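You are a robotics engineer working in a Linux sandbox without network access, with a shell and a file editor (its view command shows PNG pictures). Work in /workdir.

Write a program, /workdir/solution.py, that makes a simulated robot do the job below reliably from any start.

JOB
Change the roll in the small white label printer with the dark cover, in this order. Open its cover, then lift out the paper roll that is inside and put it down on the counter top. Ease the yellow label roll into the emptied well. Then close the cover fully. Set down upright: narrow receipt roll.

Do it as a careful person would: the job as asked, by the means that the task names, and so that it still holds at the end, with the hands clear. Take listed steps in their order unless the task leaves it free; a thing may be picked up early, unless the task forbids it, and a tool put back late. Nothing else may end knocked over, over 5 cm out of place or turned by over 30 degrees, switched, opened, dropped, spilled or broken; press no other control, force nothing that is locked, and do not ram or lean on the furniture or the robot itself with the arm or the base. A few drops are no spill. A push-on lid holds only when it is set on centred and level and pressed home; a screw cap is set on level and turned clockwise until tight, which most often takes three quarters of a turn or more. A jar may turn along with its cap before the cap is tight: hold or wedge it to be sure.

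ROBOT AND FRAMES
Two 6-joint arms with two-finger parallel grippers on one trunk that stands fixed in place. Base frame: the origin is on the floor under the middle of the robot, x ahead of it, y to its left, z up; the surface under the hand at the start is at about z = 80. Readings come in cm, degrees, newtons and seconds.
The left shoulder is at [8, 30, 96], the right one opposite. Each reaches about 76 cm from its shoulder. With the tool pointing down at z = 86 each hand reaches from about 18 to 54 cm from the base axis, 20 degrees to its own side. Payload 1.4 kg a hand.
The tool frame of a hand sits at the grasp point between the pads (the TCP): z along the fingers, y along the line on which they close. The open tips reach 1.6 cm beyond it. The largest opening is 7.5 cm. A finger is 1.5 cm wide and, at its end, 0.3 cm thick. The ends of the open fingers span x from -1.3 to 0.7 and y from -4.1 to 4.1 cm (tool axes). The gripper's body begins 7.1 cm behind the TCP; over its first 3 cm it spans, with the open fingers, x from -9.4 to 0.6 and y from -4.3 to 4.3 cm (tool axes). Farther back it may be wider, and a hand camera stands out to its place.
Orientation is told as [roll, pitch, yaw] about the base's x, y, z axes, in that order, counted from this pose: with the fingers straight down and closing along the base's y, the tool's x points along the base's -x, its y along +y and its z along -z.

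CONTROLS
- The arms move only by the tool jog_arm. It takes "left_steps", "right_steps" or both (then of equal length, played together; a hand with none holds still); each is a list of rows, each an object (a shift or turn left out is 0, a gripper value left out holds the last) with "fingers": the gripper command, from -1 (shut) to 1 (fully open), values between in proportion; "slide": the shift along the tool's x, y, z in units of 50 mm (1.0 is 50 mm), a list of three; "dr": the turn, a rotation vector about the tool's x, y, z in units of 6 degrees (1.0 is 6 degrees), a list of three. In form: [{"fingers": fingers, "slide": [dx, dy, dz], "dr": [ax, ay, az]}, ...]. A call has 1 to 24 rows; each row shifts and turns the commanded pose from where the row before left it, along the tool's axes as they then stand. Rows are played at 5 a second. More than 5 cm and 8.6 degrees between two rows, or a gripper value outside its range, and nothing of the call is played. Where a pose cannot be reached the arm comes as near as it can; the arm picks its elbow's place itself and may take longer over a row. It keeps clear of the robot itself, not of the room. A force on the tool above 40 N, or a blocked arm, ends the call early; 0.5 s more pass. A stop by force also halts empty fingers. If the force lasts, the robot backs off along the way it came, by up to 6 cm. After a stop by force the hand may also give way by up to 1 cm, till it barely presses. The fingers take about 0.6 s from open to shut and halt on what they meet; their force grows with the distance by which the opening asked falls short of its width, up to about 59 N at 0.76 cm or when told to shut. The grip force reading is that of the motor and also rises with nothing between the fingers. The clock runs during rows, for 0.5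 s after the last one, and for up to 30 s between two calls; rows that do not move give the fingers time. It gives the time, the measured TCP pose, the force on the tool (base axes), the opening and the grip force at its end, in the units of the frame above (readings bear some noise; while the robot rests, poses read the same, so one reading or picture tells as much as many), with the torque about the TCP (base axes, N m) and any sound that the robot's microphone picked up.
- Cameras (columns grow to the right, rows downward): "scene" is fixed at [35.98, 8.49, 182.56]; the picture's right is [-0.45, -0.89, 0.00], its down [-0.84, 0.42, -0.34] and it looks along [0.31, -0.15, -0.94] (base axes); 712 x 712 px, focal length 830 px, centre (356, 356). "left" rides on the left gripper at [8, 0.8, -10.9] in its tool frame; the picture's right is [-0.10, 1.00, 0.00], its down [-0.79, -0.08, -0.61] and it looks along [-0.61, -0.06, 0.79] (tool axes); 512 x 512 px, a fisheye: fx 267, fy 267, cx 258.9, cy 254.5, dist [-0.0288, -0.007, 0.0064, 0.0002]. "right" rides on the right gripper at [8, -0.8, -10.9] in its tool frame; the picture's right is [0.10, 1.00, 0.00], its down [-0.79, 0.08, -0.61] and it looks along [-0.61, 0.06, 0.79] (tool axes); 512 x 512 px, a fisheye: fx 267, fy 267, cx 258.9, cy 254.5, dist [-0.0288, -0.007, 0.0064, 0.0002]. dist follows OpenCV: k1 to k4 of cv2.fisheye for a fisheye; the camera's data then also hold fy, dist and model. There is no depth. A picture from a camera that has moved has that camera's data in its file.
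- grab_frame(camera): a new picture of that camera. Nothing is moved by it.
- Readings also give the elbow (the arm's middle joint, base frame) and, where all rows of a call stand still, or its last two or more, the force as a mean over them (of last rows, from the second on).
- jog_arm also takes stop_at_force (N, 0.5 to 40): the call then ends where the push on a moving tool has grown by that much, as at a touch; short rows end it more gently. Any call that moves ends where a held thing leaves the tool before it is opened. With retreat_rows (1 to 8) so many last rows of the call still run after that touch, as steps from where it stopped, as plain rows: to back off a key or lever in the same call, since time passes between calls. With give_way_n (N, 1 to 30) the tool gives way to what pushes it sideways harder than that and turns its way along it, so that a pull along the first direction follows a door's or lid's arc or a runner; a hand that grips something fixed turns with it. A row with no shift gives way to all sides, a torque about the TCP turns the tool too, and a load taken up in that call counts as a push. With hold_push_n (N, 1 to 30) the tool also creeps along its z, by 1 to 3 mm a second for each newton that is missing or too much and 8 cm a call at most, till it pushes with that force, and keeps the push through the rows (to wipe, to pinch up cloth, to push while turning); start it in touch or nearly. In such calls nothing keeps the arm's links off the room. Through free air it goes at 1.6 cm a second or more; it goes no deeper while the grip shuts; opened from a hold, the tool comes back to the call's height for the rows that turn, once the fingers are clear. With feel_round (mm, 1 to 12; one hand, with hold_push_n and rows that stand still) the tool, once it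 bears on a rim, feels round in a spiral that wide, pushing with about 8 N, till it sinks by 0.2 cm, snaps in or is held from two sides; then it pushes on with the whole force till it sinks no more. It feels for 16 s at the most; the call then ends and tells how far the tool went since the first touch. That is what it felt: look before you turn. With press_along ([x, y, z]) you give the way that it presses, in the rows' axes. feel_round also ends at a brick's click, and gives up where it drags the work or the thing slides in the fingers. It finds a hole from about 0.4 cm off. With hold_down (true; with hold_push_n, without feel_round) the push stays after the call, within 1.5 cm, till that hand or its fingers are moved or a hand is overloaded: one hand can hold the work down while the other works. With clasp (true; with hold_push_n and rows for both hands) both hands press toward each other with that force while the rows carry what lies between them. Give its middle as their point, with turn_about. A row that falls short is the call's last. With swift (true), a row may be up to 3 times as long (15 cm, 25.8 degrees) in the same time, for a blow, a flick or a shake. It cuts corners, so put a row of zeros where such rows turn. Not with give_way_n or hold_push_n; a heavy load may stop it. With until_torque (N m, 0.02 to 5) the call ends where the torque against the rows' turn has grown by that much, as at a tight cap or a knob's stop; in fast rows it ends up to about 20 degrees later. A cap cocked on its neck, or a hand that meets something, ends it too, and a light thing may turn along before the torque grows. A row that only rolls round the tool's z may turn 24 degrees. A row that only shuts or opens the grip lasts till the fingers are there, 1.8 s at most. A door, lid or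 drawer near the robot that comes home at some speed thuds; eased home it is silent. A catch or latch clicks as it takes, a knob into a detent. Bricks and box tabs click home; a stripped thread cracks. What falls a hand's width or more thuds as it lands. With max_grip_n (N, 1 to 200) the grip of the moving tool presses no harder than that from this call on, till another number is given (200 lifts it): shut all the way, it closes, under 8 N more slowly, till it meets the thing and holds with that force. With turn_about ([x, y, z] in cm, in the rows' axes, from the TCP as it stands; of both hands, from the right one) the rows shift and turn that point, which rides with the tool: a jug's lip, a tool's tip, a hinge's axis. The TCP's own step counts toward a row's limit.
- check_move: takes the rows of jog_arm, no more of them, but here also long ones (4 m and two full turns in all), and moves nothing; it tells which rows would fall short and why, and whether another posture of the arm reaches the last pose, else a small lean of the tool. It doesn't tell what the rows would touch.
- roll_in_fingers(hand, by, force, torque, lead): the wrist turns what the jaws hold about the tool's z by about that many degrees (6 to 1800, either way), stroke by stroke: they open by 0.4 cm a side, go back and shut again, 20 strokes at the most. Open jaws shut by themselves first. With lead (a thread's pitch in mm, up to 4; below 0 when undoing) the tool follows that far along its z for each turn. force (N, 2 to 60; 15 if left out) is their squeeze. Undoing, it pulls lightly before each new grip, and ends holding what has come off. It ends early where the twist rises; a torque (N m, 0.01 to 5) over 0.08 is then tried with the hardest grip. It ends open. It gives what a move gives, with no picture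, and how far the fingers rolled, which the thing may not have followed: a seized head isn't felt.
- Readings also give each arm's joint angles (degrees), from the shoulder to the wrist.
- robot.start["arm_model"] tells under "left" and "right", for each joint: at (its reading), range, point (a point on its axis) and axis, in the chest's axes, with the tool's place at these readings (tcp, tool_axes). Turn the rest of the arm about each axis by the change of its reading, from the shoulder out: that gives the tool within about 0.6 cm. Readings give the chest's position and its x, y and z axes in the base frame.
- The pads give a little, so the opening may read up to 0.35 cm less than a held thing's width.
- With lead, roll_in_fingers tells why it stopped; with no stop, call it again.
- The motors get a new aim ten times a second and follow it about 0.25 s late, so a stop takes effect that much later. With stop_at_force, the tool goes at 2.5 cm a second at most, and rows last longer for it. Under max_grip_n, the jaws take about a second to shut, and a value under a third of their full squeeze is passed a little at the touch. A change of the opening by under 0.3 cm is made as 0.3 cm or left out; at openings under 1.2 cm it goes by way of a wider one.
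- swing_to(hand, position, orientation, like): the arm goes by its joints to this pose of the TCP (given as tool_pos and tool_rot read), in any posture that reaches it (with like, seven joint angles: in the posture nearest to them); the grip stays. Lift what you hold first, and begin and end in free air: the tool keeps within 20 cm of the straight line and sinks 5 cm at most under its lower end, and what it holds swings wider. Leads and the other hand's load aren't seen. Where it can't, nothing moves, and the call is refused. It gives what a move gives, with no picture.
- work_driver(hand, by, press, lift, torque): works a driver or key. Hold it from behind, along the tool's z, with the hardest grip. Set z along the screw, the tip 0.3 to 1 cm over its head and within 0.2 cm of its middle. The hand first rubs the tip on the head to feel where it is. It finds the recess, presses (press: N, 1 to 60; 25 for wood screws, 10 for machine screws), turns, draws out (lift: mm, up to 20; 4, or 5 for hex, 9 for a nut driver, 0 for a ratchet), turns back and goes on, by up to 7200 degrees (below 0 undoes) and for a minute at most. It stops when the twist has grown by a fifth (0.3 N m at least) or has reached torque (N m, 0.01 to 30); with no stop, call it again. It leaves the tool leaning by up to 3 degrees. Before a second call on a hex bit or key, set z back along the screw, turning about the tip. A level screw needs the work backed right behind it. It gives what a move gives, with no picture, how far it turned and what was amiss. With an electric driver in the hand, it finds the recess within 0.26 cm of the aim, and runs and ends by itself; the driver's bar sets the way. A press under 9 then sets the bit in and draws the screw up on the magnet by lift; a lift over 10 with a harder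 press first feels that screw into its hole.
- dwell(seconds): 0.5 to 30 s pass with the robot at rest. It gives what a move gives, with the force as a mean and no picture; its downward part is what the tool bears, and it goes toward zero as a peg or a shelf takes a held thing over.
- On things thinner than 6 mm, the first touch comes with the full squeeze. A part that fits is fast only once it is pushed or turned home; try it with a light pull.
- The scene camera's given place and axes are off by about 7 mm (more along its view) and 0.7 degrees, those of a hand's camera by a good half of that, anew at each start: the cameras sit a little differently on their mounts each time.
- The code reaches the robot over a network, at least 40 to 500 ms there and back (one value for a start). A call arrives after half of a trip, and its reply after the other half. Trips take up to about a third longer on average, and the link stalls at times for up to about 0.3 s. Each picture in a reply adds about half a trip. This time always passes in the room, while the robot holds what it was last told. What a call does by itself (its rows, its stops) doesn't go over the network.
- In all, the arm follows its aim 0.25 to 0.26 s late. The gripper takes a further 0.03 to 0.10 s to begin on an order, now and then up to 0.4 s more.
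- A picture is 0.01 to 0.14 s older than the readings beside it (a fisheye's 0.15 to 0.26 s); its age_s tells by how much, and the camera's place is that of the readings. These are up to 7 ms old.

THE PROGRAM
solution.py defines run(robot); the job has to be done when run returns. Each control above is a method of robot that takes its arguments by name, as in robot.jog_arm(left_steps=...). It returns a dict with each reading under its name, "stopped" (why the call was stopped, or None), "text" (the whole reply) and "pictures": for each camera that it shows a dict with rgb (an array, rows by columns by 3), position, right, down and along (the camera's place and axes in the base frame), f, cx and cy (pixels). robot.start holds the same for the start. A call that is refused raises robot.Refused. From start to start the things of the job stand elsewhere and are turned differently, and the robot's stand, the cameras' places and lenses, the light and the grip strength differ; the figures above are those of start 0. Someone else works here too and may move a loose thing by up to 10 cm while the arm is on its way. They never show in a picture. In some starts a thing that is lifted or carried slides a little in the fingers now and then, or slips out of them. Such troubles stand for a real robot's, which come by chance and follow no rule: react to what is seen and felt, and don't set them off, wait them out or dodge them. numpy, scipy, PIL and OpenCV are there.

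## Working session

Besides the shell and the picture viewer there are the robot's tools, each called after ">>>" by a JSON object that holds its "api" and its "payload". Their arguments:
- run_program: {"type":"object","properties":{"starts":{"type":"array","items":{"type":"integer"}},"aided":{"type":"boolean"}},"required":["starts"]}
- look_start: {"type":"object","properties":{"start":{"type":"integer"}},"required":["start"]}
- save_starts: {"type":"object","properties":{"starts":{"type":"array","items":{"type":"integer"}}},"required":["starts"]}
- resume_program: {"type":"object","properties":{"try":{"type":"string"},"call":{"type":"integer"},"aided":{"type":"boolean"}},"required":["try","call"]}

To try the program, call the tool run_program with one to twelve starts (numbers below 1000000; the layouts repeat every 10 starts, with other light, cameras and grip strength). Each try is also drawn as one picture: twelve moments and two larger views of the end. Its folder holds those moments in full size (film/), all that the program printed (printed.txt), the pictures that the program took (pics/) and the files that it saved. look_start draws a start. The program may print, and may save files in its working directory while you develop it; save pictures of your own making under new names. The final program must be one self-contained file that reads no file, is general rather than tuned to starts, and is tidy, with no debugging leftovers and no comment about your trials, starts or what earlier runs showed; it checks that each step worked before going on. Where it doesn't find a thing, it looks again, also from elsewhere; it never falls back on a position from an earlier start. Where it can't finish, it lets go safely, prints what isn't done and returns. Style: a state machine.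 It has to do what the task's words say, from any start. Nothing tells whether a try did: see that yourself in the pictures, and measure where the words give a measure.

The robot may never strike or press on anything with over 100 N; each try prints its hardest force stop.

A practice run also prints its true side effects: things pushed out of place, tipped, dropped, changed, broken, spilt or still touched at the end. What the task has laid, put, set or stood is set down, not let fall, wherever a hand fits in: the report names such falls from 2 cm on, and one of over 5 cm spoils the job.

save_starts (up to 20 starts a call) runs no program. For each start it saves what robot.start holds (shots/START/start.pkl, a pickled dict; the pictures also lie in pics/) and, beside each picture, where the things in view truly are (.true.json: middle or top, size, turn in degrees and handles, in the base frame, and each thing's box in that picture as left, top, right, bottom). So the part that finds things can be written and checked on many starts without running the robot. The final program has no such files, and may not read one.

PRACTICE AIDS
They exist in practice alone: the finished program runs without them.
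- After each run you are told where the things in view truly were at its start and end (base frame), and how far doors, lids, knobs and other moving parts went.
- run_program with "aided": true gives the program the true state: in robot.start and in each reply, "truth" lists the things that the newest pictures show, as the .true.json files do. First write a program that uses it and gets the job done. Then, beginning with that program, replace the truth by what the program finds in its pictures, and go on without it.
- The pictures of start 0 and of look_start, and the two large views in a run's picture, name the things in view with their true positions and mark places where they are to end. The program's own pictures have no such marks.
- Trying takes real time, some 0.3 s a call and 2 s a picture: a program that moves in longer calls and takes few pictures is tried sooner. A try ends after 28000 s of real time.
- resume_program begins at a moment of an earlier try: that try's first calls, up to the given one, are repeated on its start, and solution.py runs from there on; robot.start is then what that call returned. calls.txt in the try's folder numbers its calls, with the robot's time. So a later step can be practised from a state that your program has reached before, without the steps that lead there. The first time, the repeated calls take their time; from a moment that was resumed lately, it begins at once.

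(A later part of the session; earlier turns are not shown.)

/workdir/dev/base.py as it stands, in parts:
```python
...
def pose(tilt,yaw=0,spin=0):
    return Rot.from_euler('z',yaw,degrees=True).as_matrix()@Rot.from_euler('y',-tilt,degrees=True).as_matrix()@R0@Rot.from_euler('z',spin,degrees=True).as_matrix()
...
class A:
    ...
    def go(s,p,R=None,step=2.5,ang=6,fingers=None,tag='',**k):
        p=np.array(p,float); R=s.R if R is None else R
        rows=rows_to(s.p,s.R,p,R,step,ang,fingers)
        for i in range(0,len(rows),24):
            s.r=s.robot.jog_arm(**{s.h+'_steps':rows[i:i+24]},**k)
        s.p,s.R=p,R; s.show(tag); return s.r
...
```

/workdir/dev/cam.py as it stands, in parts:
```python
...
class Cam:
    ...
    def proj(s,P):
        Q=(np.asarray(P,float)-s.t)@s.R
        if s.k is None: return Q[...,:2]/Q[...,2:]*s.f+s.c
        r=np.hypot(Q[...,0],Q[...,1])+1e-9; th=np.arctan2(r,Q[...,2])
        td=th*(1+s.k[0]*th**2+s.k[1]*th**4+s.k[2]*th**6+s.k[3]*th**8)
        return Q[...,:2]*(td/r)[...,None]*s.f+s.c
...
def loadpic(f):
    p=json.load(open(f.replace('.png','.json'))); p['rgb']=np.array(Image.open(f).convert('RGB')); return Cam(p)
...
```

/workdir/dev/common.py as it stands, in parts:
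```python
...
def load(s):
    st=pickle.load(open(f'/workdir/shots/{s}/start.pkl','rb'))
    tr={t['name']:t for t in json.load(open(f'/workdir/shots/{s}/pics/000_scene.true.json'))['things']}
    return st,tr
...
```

View /tmp/a.png

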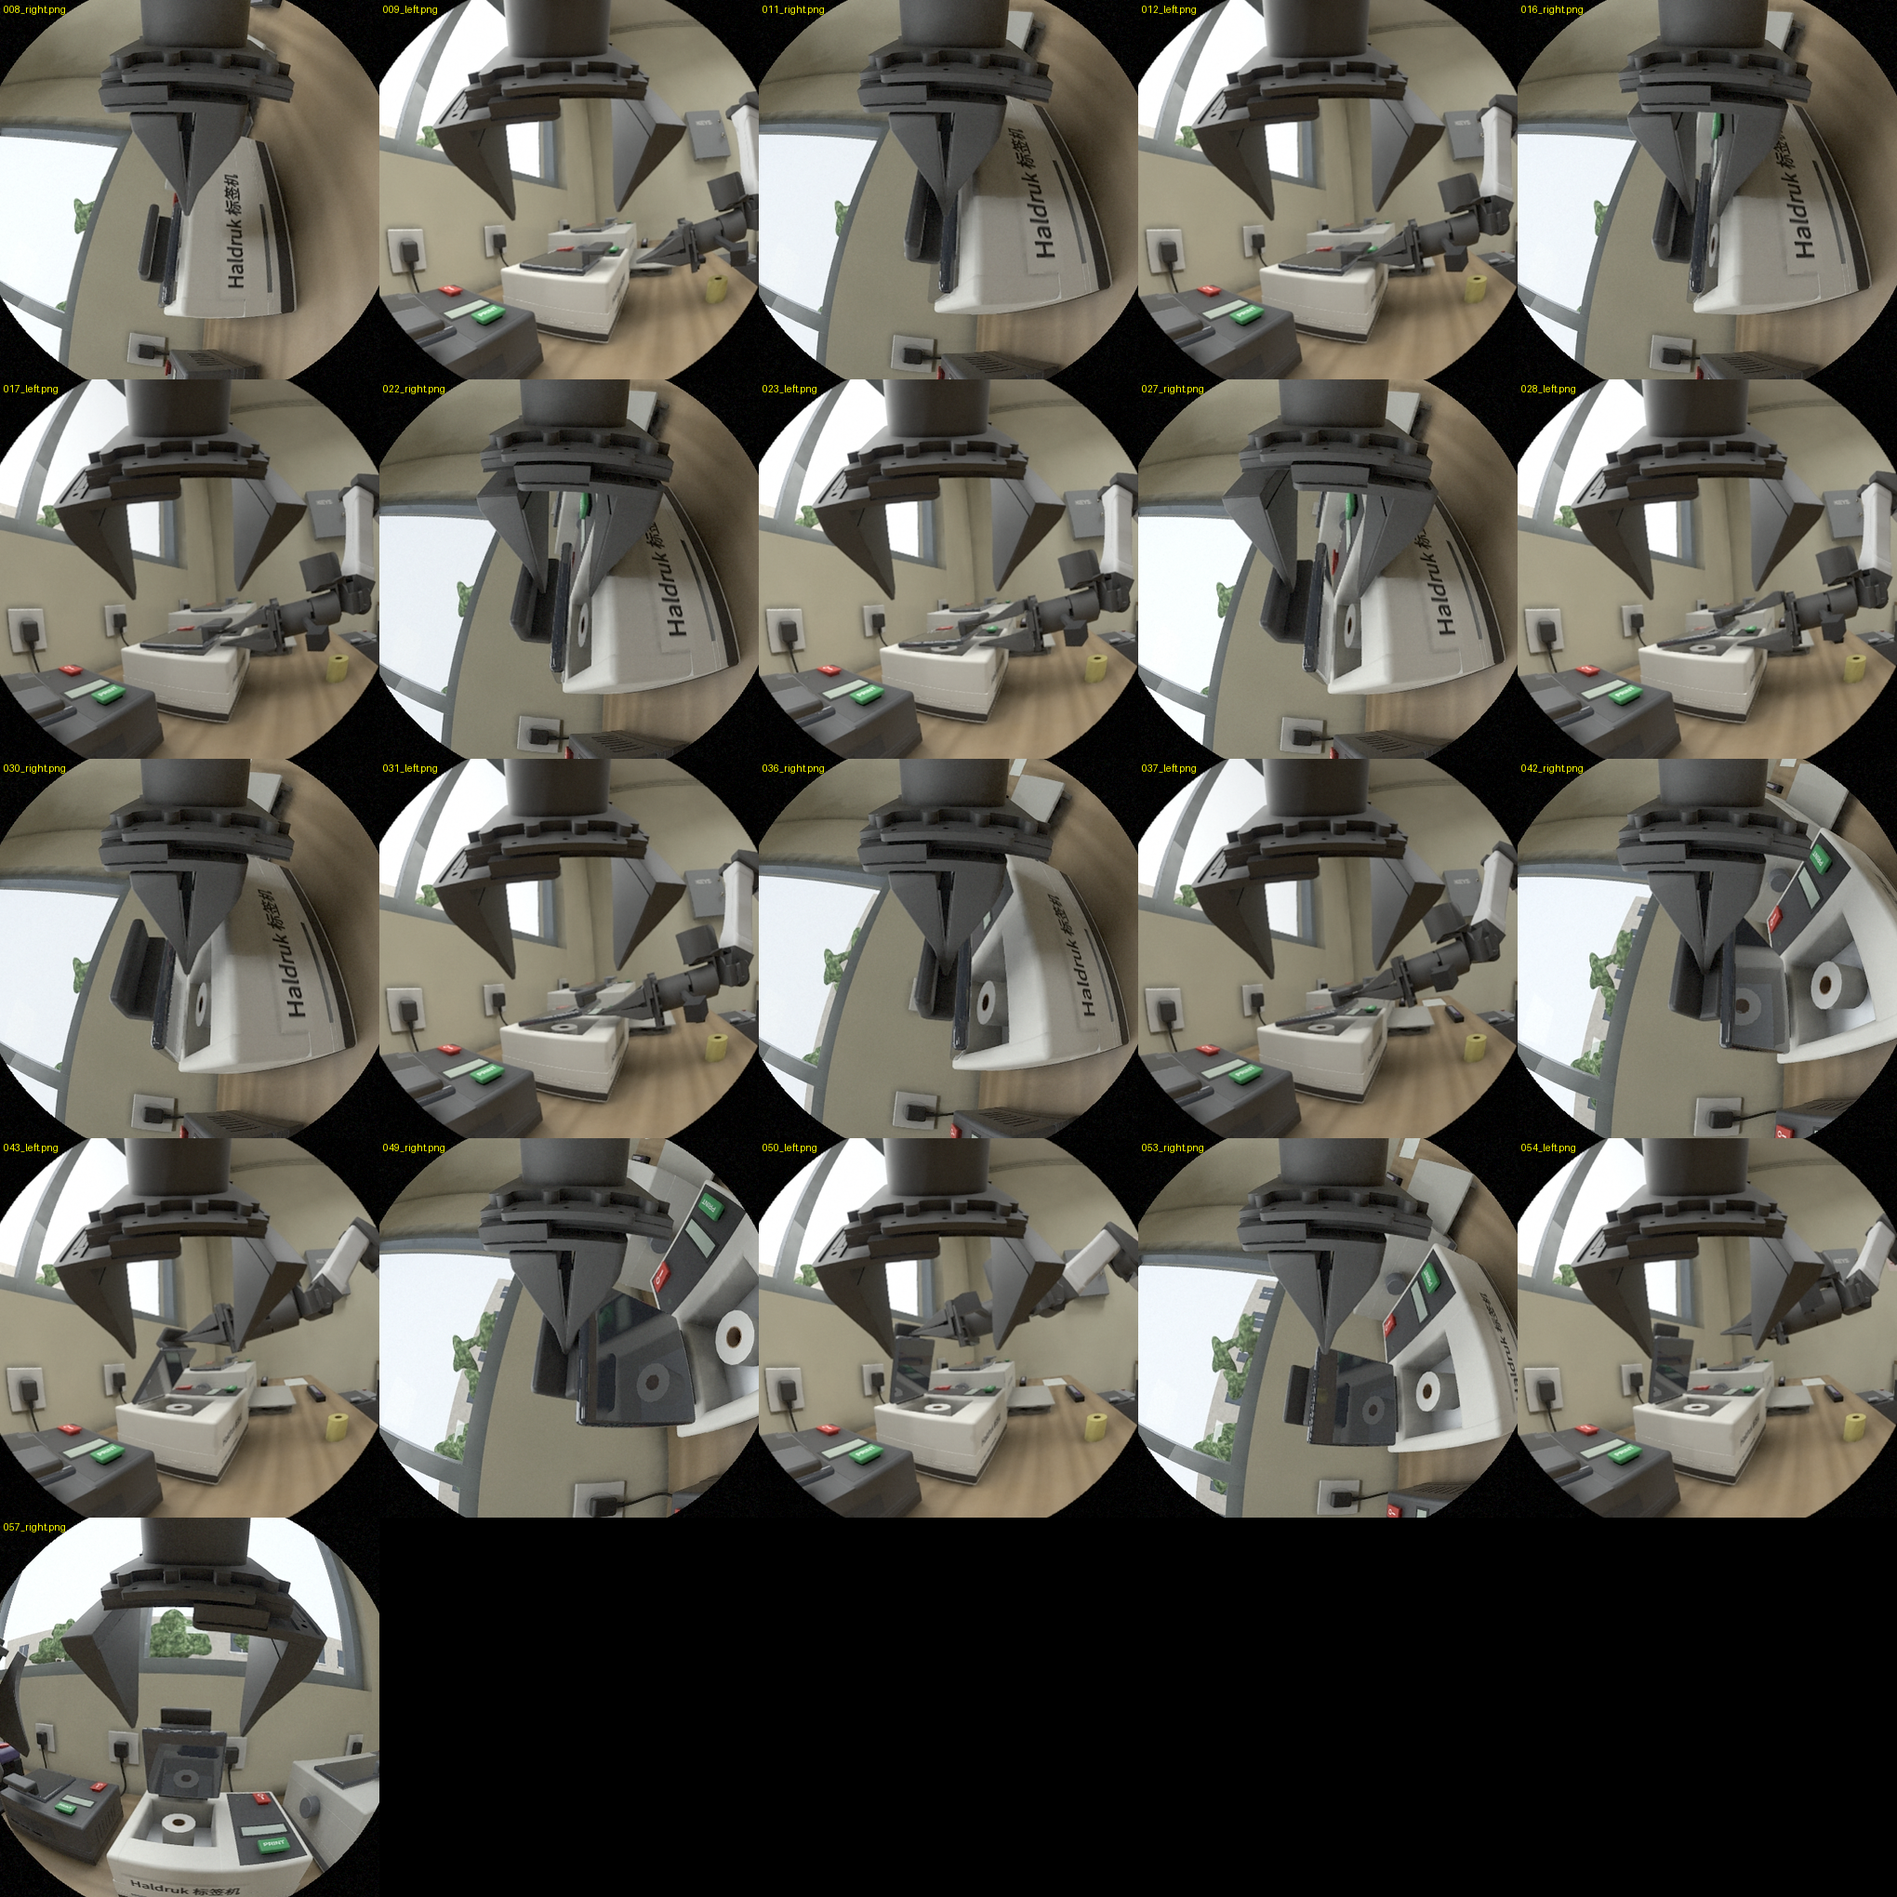

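```bash
cd /workdir/dev; python3 - <<'E'
from cam import *
def persp(cam,target,fov=60,n=900):
    z=np.array(target)-cam.t; z/=np.linalg.norm(z); x=np.cross(z,[0,0,1]); x/=np.linalg.norm(x); y=np.cross(z,x)
    g=(np.arange(n)-n/2)/(n/2)*np.tan(np.radians(fov/2))
    P=cam.t+z+g[None,:,None]*x+g[:,None,None]*y
    uv=cam.proj(P).astype('f4')
    return (255*(cv2.remap(cam.rgb,uv[...,0],uv[...,1],cv2.INTER_CUBIC)/255.)**.65).astype('u1')
ims=[persp(loadpic('../runs/002_start0/pics/016_right.png'),[58,-20,86],80),
persp(loadpic('../runs/004_start0/pics/057_right.png'),[64,-20,93],85),
persp(loadpic('../runs/004_start0/pics/008_right.png'),[58,-15,88],75),
persp(loadpic('../runs/004_start0/pics/054_left.png'),[65,-15,93],55)]
Image.fromarray(np.vstack([np.hstack(ims[:2]),np.hstack(ims[2:])])).save('/tmp/a.png')
R0=np.diag([-1.,1,-1])
for s in range(12):
    st=pickle.load(open(f'../shots/{s}/start.pkl','rb')); p=st['pictures']['right']; c=Cam(p)
    R=Rot.from_euler('xyz',st['right_tool_rot'],degrees=True).as_matrix()@R0
    print(s,R.T@(c.t-st['right_tool_pos']),R.T@c.R[:,2],p['f'],p['fy'],p['cx'],p['cy'],p['dist'].round(4).tolist(),p['rgb'].shape, st['right_gripper_width'])
im=np.vstack([np.hstack([np.array(Image.open(f'../shots/{s}/pics/000_right.png')) for s in range(k,k+4)]) for k in (0,4,8)])
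Image.fromarray(im).save('/tmp/b.png')
E
```

```text
0 [  7.9   -0.8  -10.89] [-0.61  0.06  0.79] 267.0 267.0 258.9 254.5 [-0.0288, -0.007, 0.0064, 0.0002] (512, 512, 3) 7.49
1 [  7.91  -0.88 -10.87] [-0.61  0.06  0.79] 267.0 267.0 258.9 254.5 [-0.0288, -0.007, 0.0064, 0.0002] (512, 512, 3) 7.49
2 [  8.07  -0.73 -10.93] [-0.61  0.06  0.79] 267.0 267.0 258.9 254.5 [-0.0288, -0.007, 0.0064, 0.0002] (512, 512, 3) 7.5
3 [  8.07  -0.67 -10.9 ] [-0.61  0.06  0.79] 267.0 267.0 258.9 254.5 [-0.0288, -0.007, 0.0064, 0.0002] (512, 512, 3) 7.5
4 [  8.11  -0.75 -10.88] [-0.61  0.06  0.79] 267.0 267.0 258.9 254.5 [-0.0288, -0.007, 0.0064, 0.0002] (512, 512, 3) 7.49
5 [  7.93  -0.82 -10.88] [-0.61  0.06  0.79] 267.0 267.0 258.9 254.5 [-0.0288, -0.007, 0.0064, 0.0002] (512, 512, 3) 7.51
6 [  8.08  -0.73 -10.91] [-0.61  0.06  0.79] 267.0 267.0 258.9 254.5 [-0.0288, -0.007, 0.0064, 0.0002] (512, 512, 3) 7.49
7 [  8.04  -0.87 -10.9 ] [-0.61  0.06  0.79] 267.0 267.0 258.9 254.5 [-0.0288, -0.007, 0.0064, 0.0002] (512, 512, 3) 7.51
8 [  7.97  -0.74 -10.87] [-0.61  0.06  0.79] 267.0 267.0 258.9 254.5 [-0.0288, -0.007, 0.0064, 0.0002] (512, 512, 3) 7.52
9 [  7.91  -0.82 -10.9 ] [-0.61  0.06  0.79] 267.0 267.0 258.9 254.5 [-0.0288, -0.007, 0.0064, 0.0002] (512, 512, 3) 7.5
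10 [  8.01  -0.85 -10.88] [-0.61  0.06  0.79] 267.0 267.0 258.9 254.5 [-0.0288, -0.007, 0.0064, 0.0002] (512, 512, 3) 7.5
11 [  8.07  -0.71 -10.9 ] [-0.61  0.06  0.79] 267.0 267.0 258.9 254.5 [-0.0288, -0.007, 0.0064, 0.0002] (512, 512, 3) 7.5
```

View /tmp/a.png

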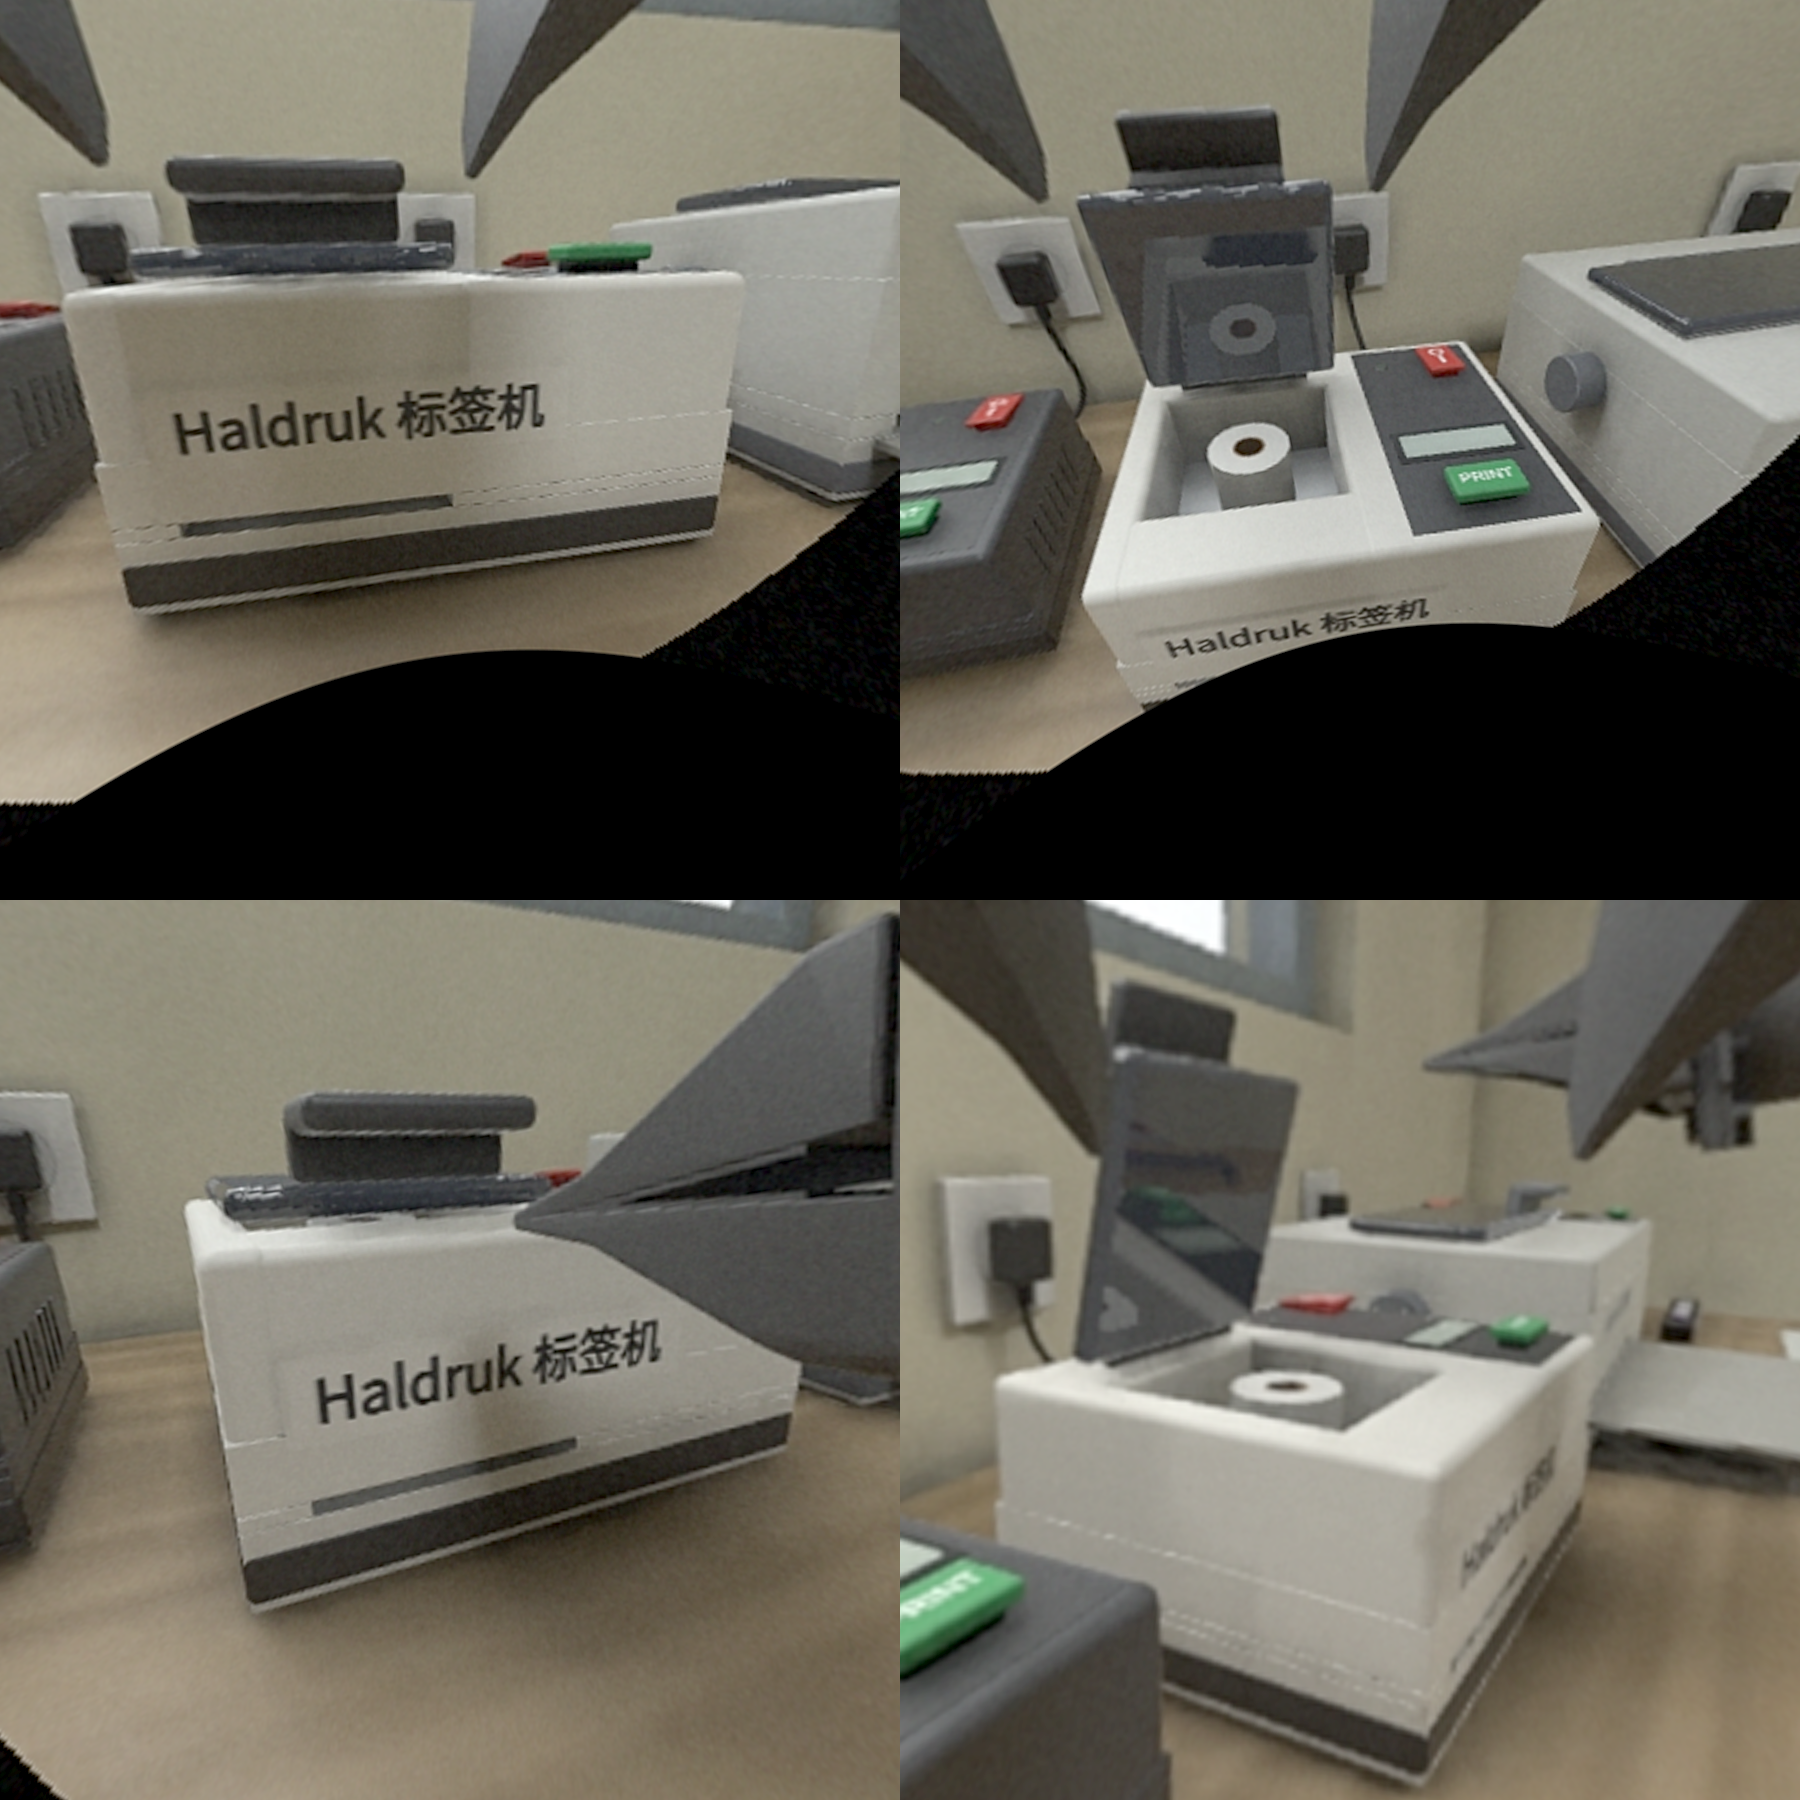

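View /tmp/b.png

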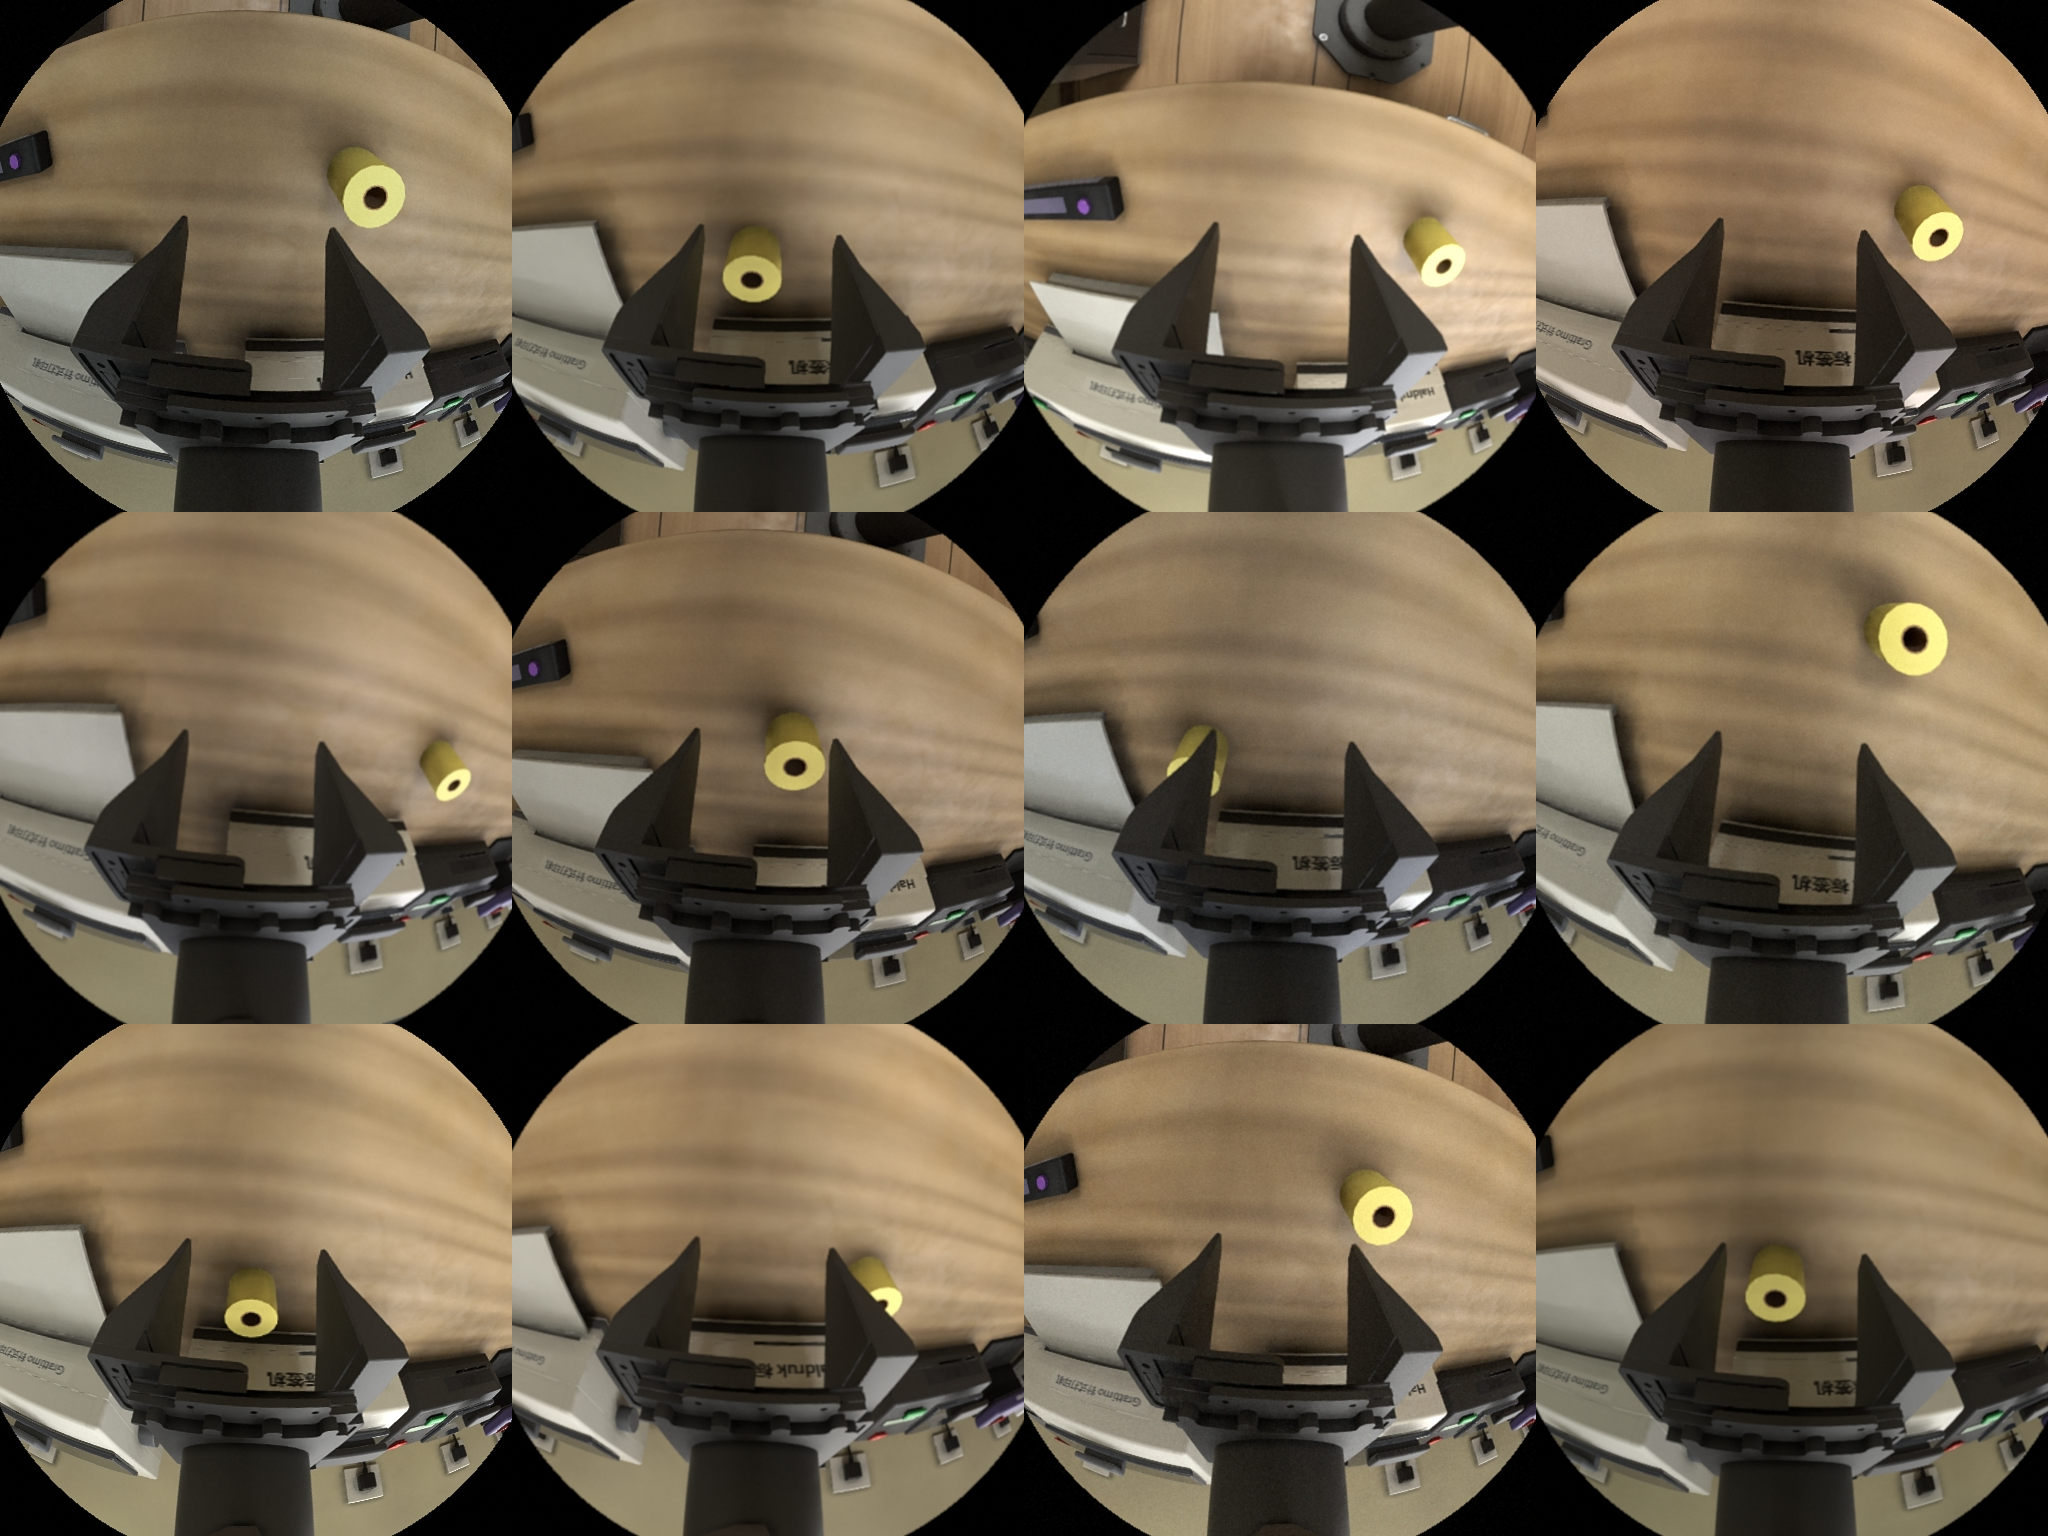

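```bash
cd /workdir/dev; cat > e3.py <<'E'
def run(robot):
    a=A(robot)
    T={t['name']:t for t in robot.start['truth']}
    w=np.array(T['label printer']['centre'])+[0,4.45,0]; w[2]=91
    log=[]
    def snap():
        r=robot.grab_frame(camera='right'); log.append(({k:v for k,v in a.r.items() if k!='pictures'},r))
    a.go(a.p+[0,0,8]); a.go([40,-25,104],pose(45))
    for f in (1,0.45,-0.2,-1,1):
        a.go(a.p,fingers=f); a.go(a.p); snap()
    for d,t,y,s in [((-16,0,14),45,0,0),((-12,-4,16),45,5,0),((-14,-10,12),50,25,0),((-18,8,12),50,-15,0),((-20,0,6),55,0,0),((-14,0,4),65,0,0),((-16,0,3),80,0,90),((-14,0,10),70,0,90),((-10,-4,15),62,10,60),((-8,0,18),55,0,0)]:
        a.go(w+d,pose(t,y,s)); snap()
    pickle.dump(log,open('log.pkl','wb'))
E
cat base.py e3.py > ../solution.py
```

```text
(no output)
```

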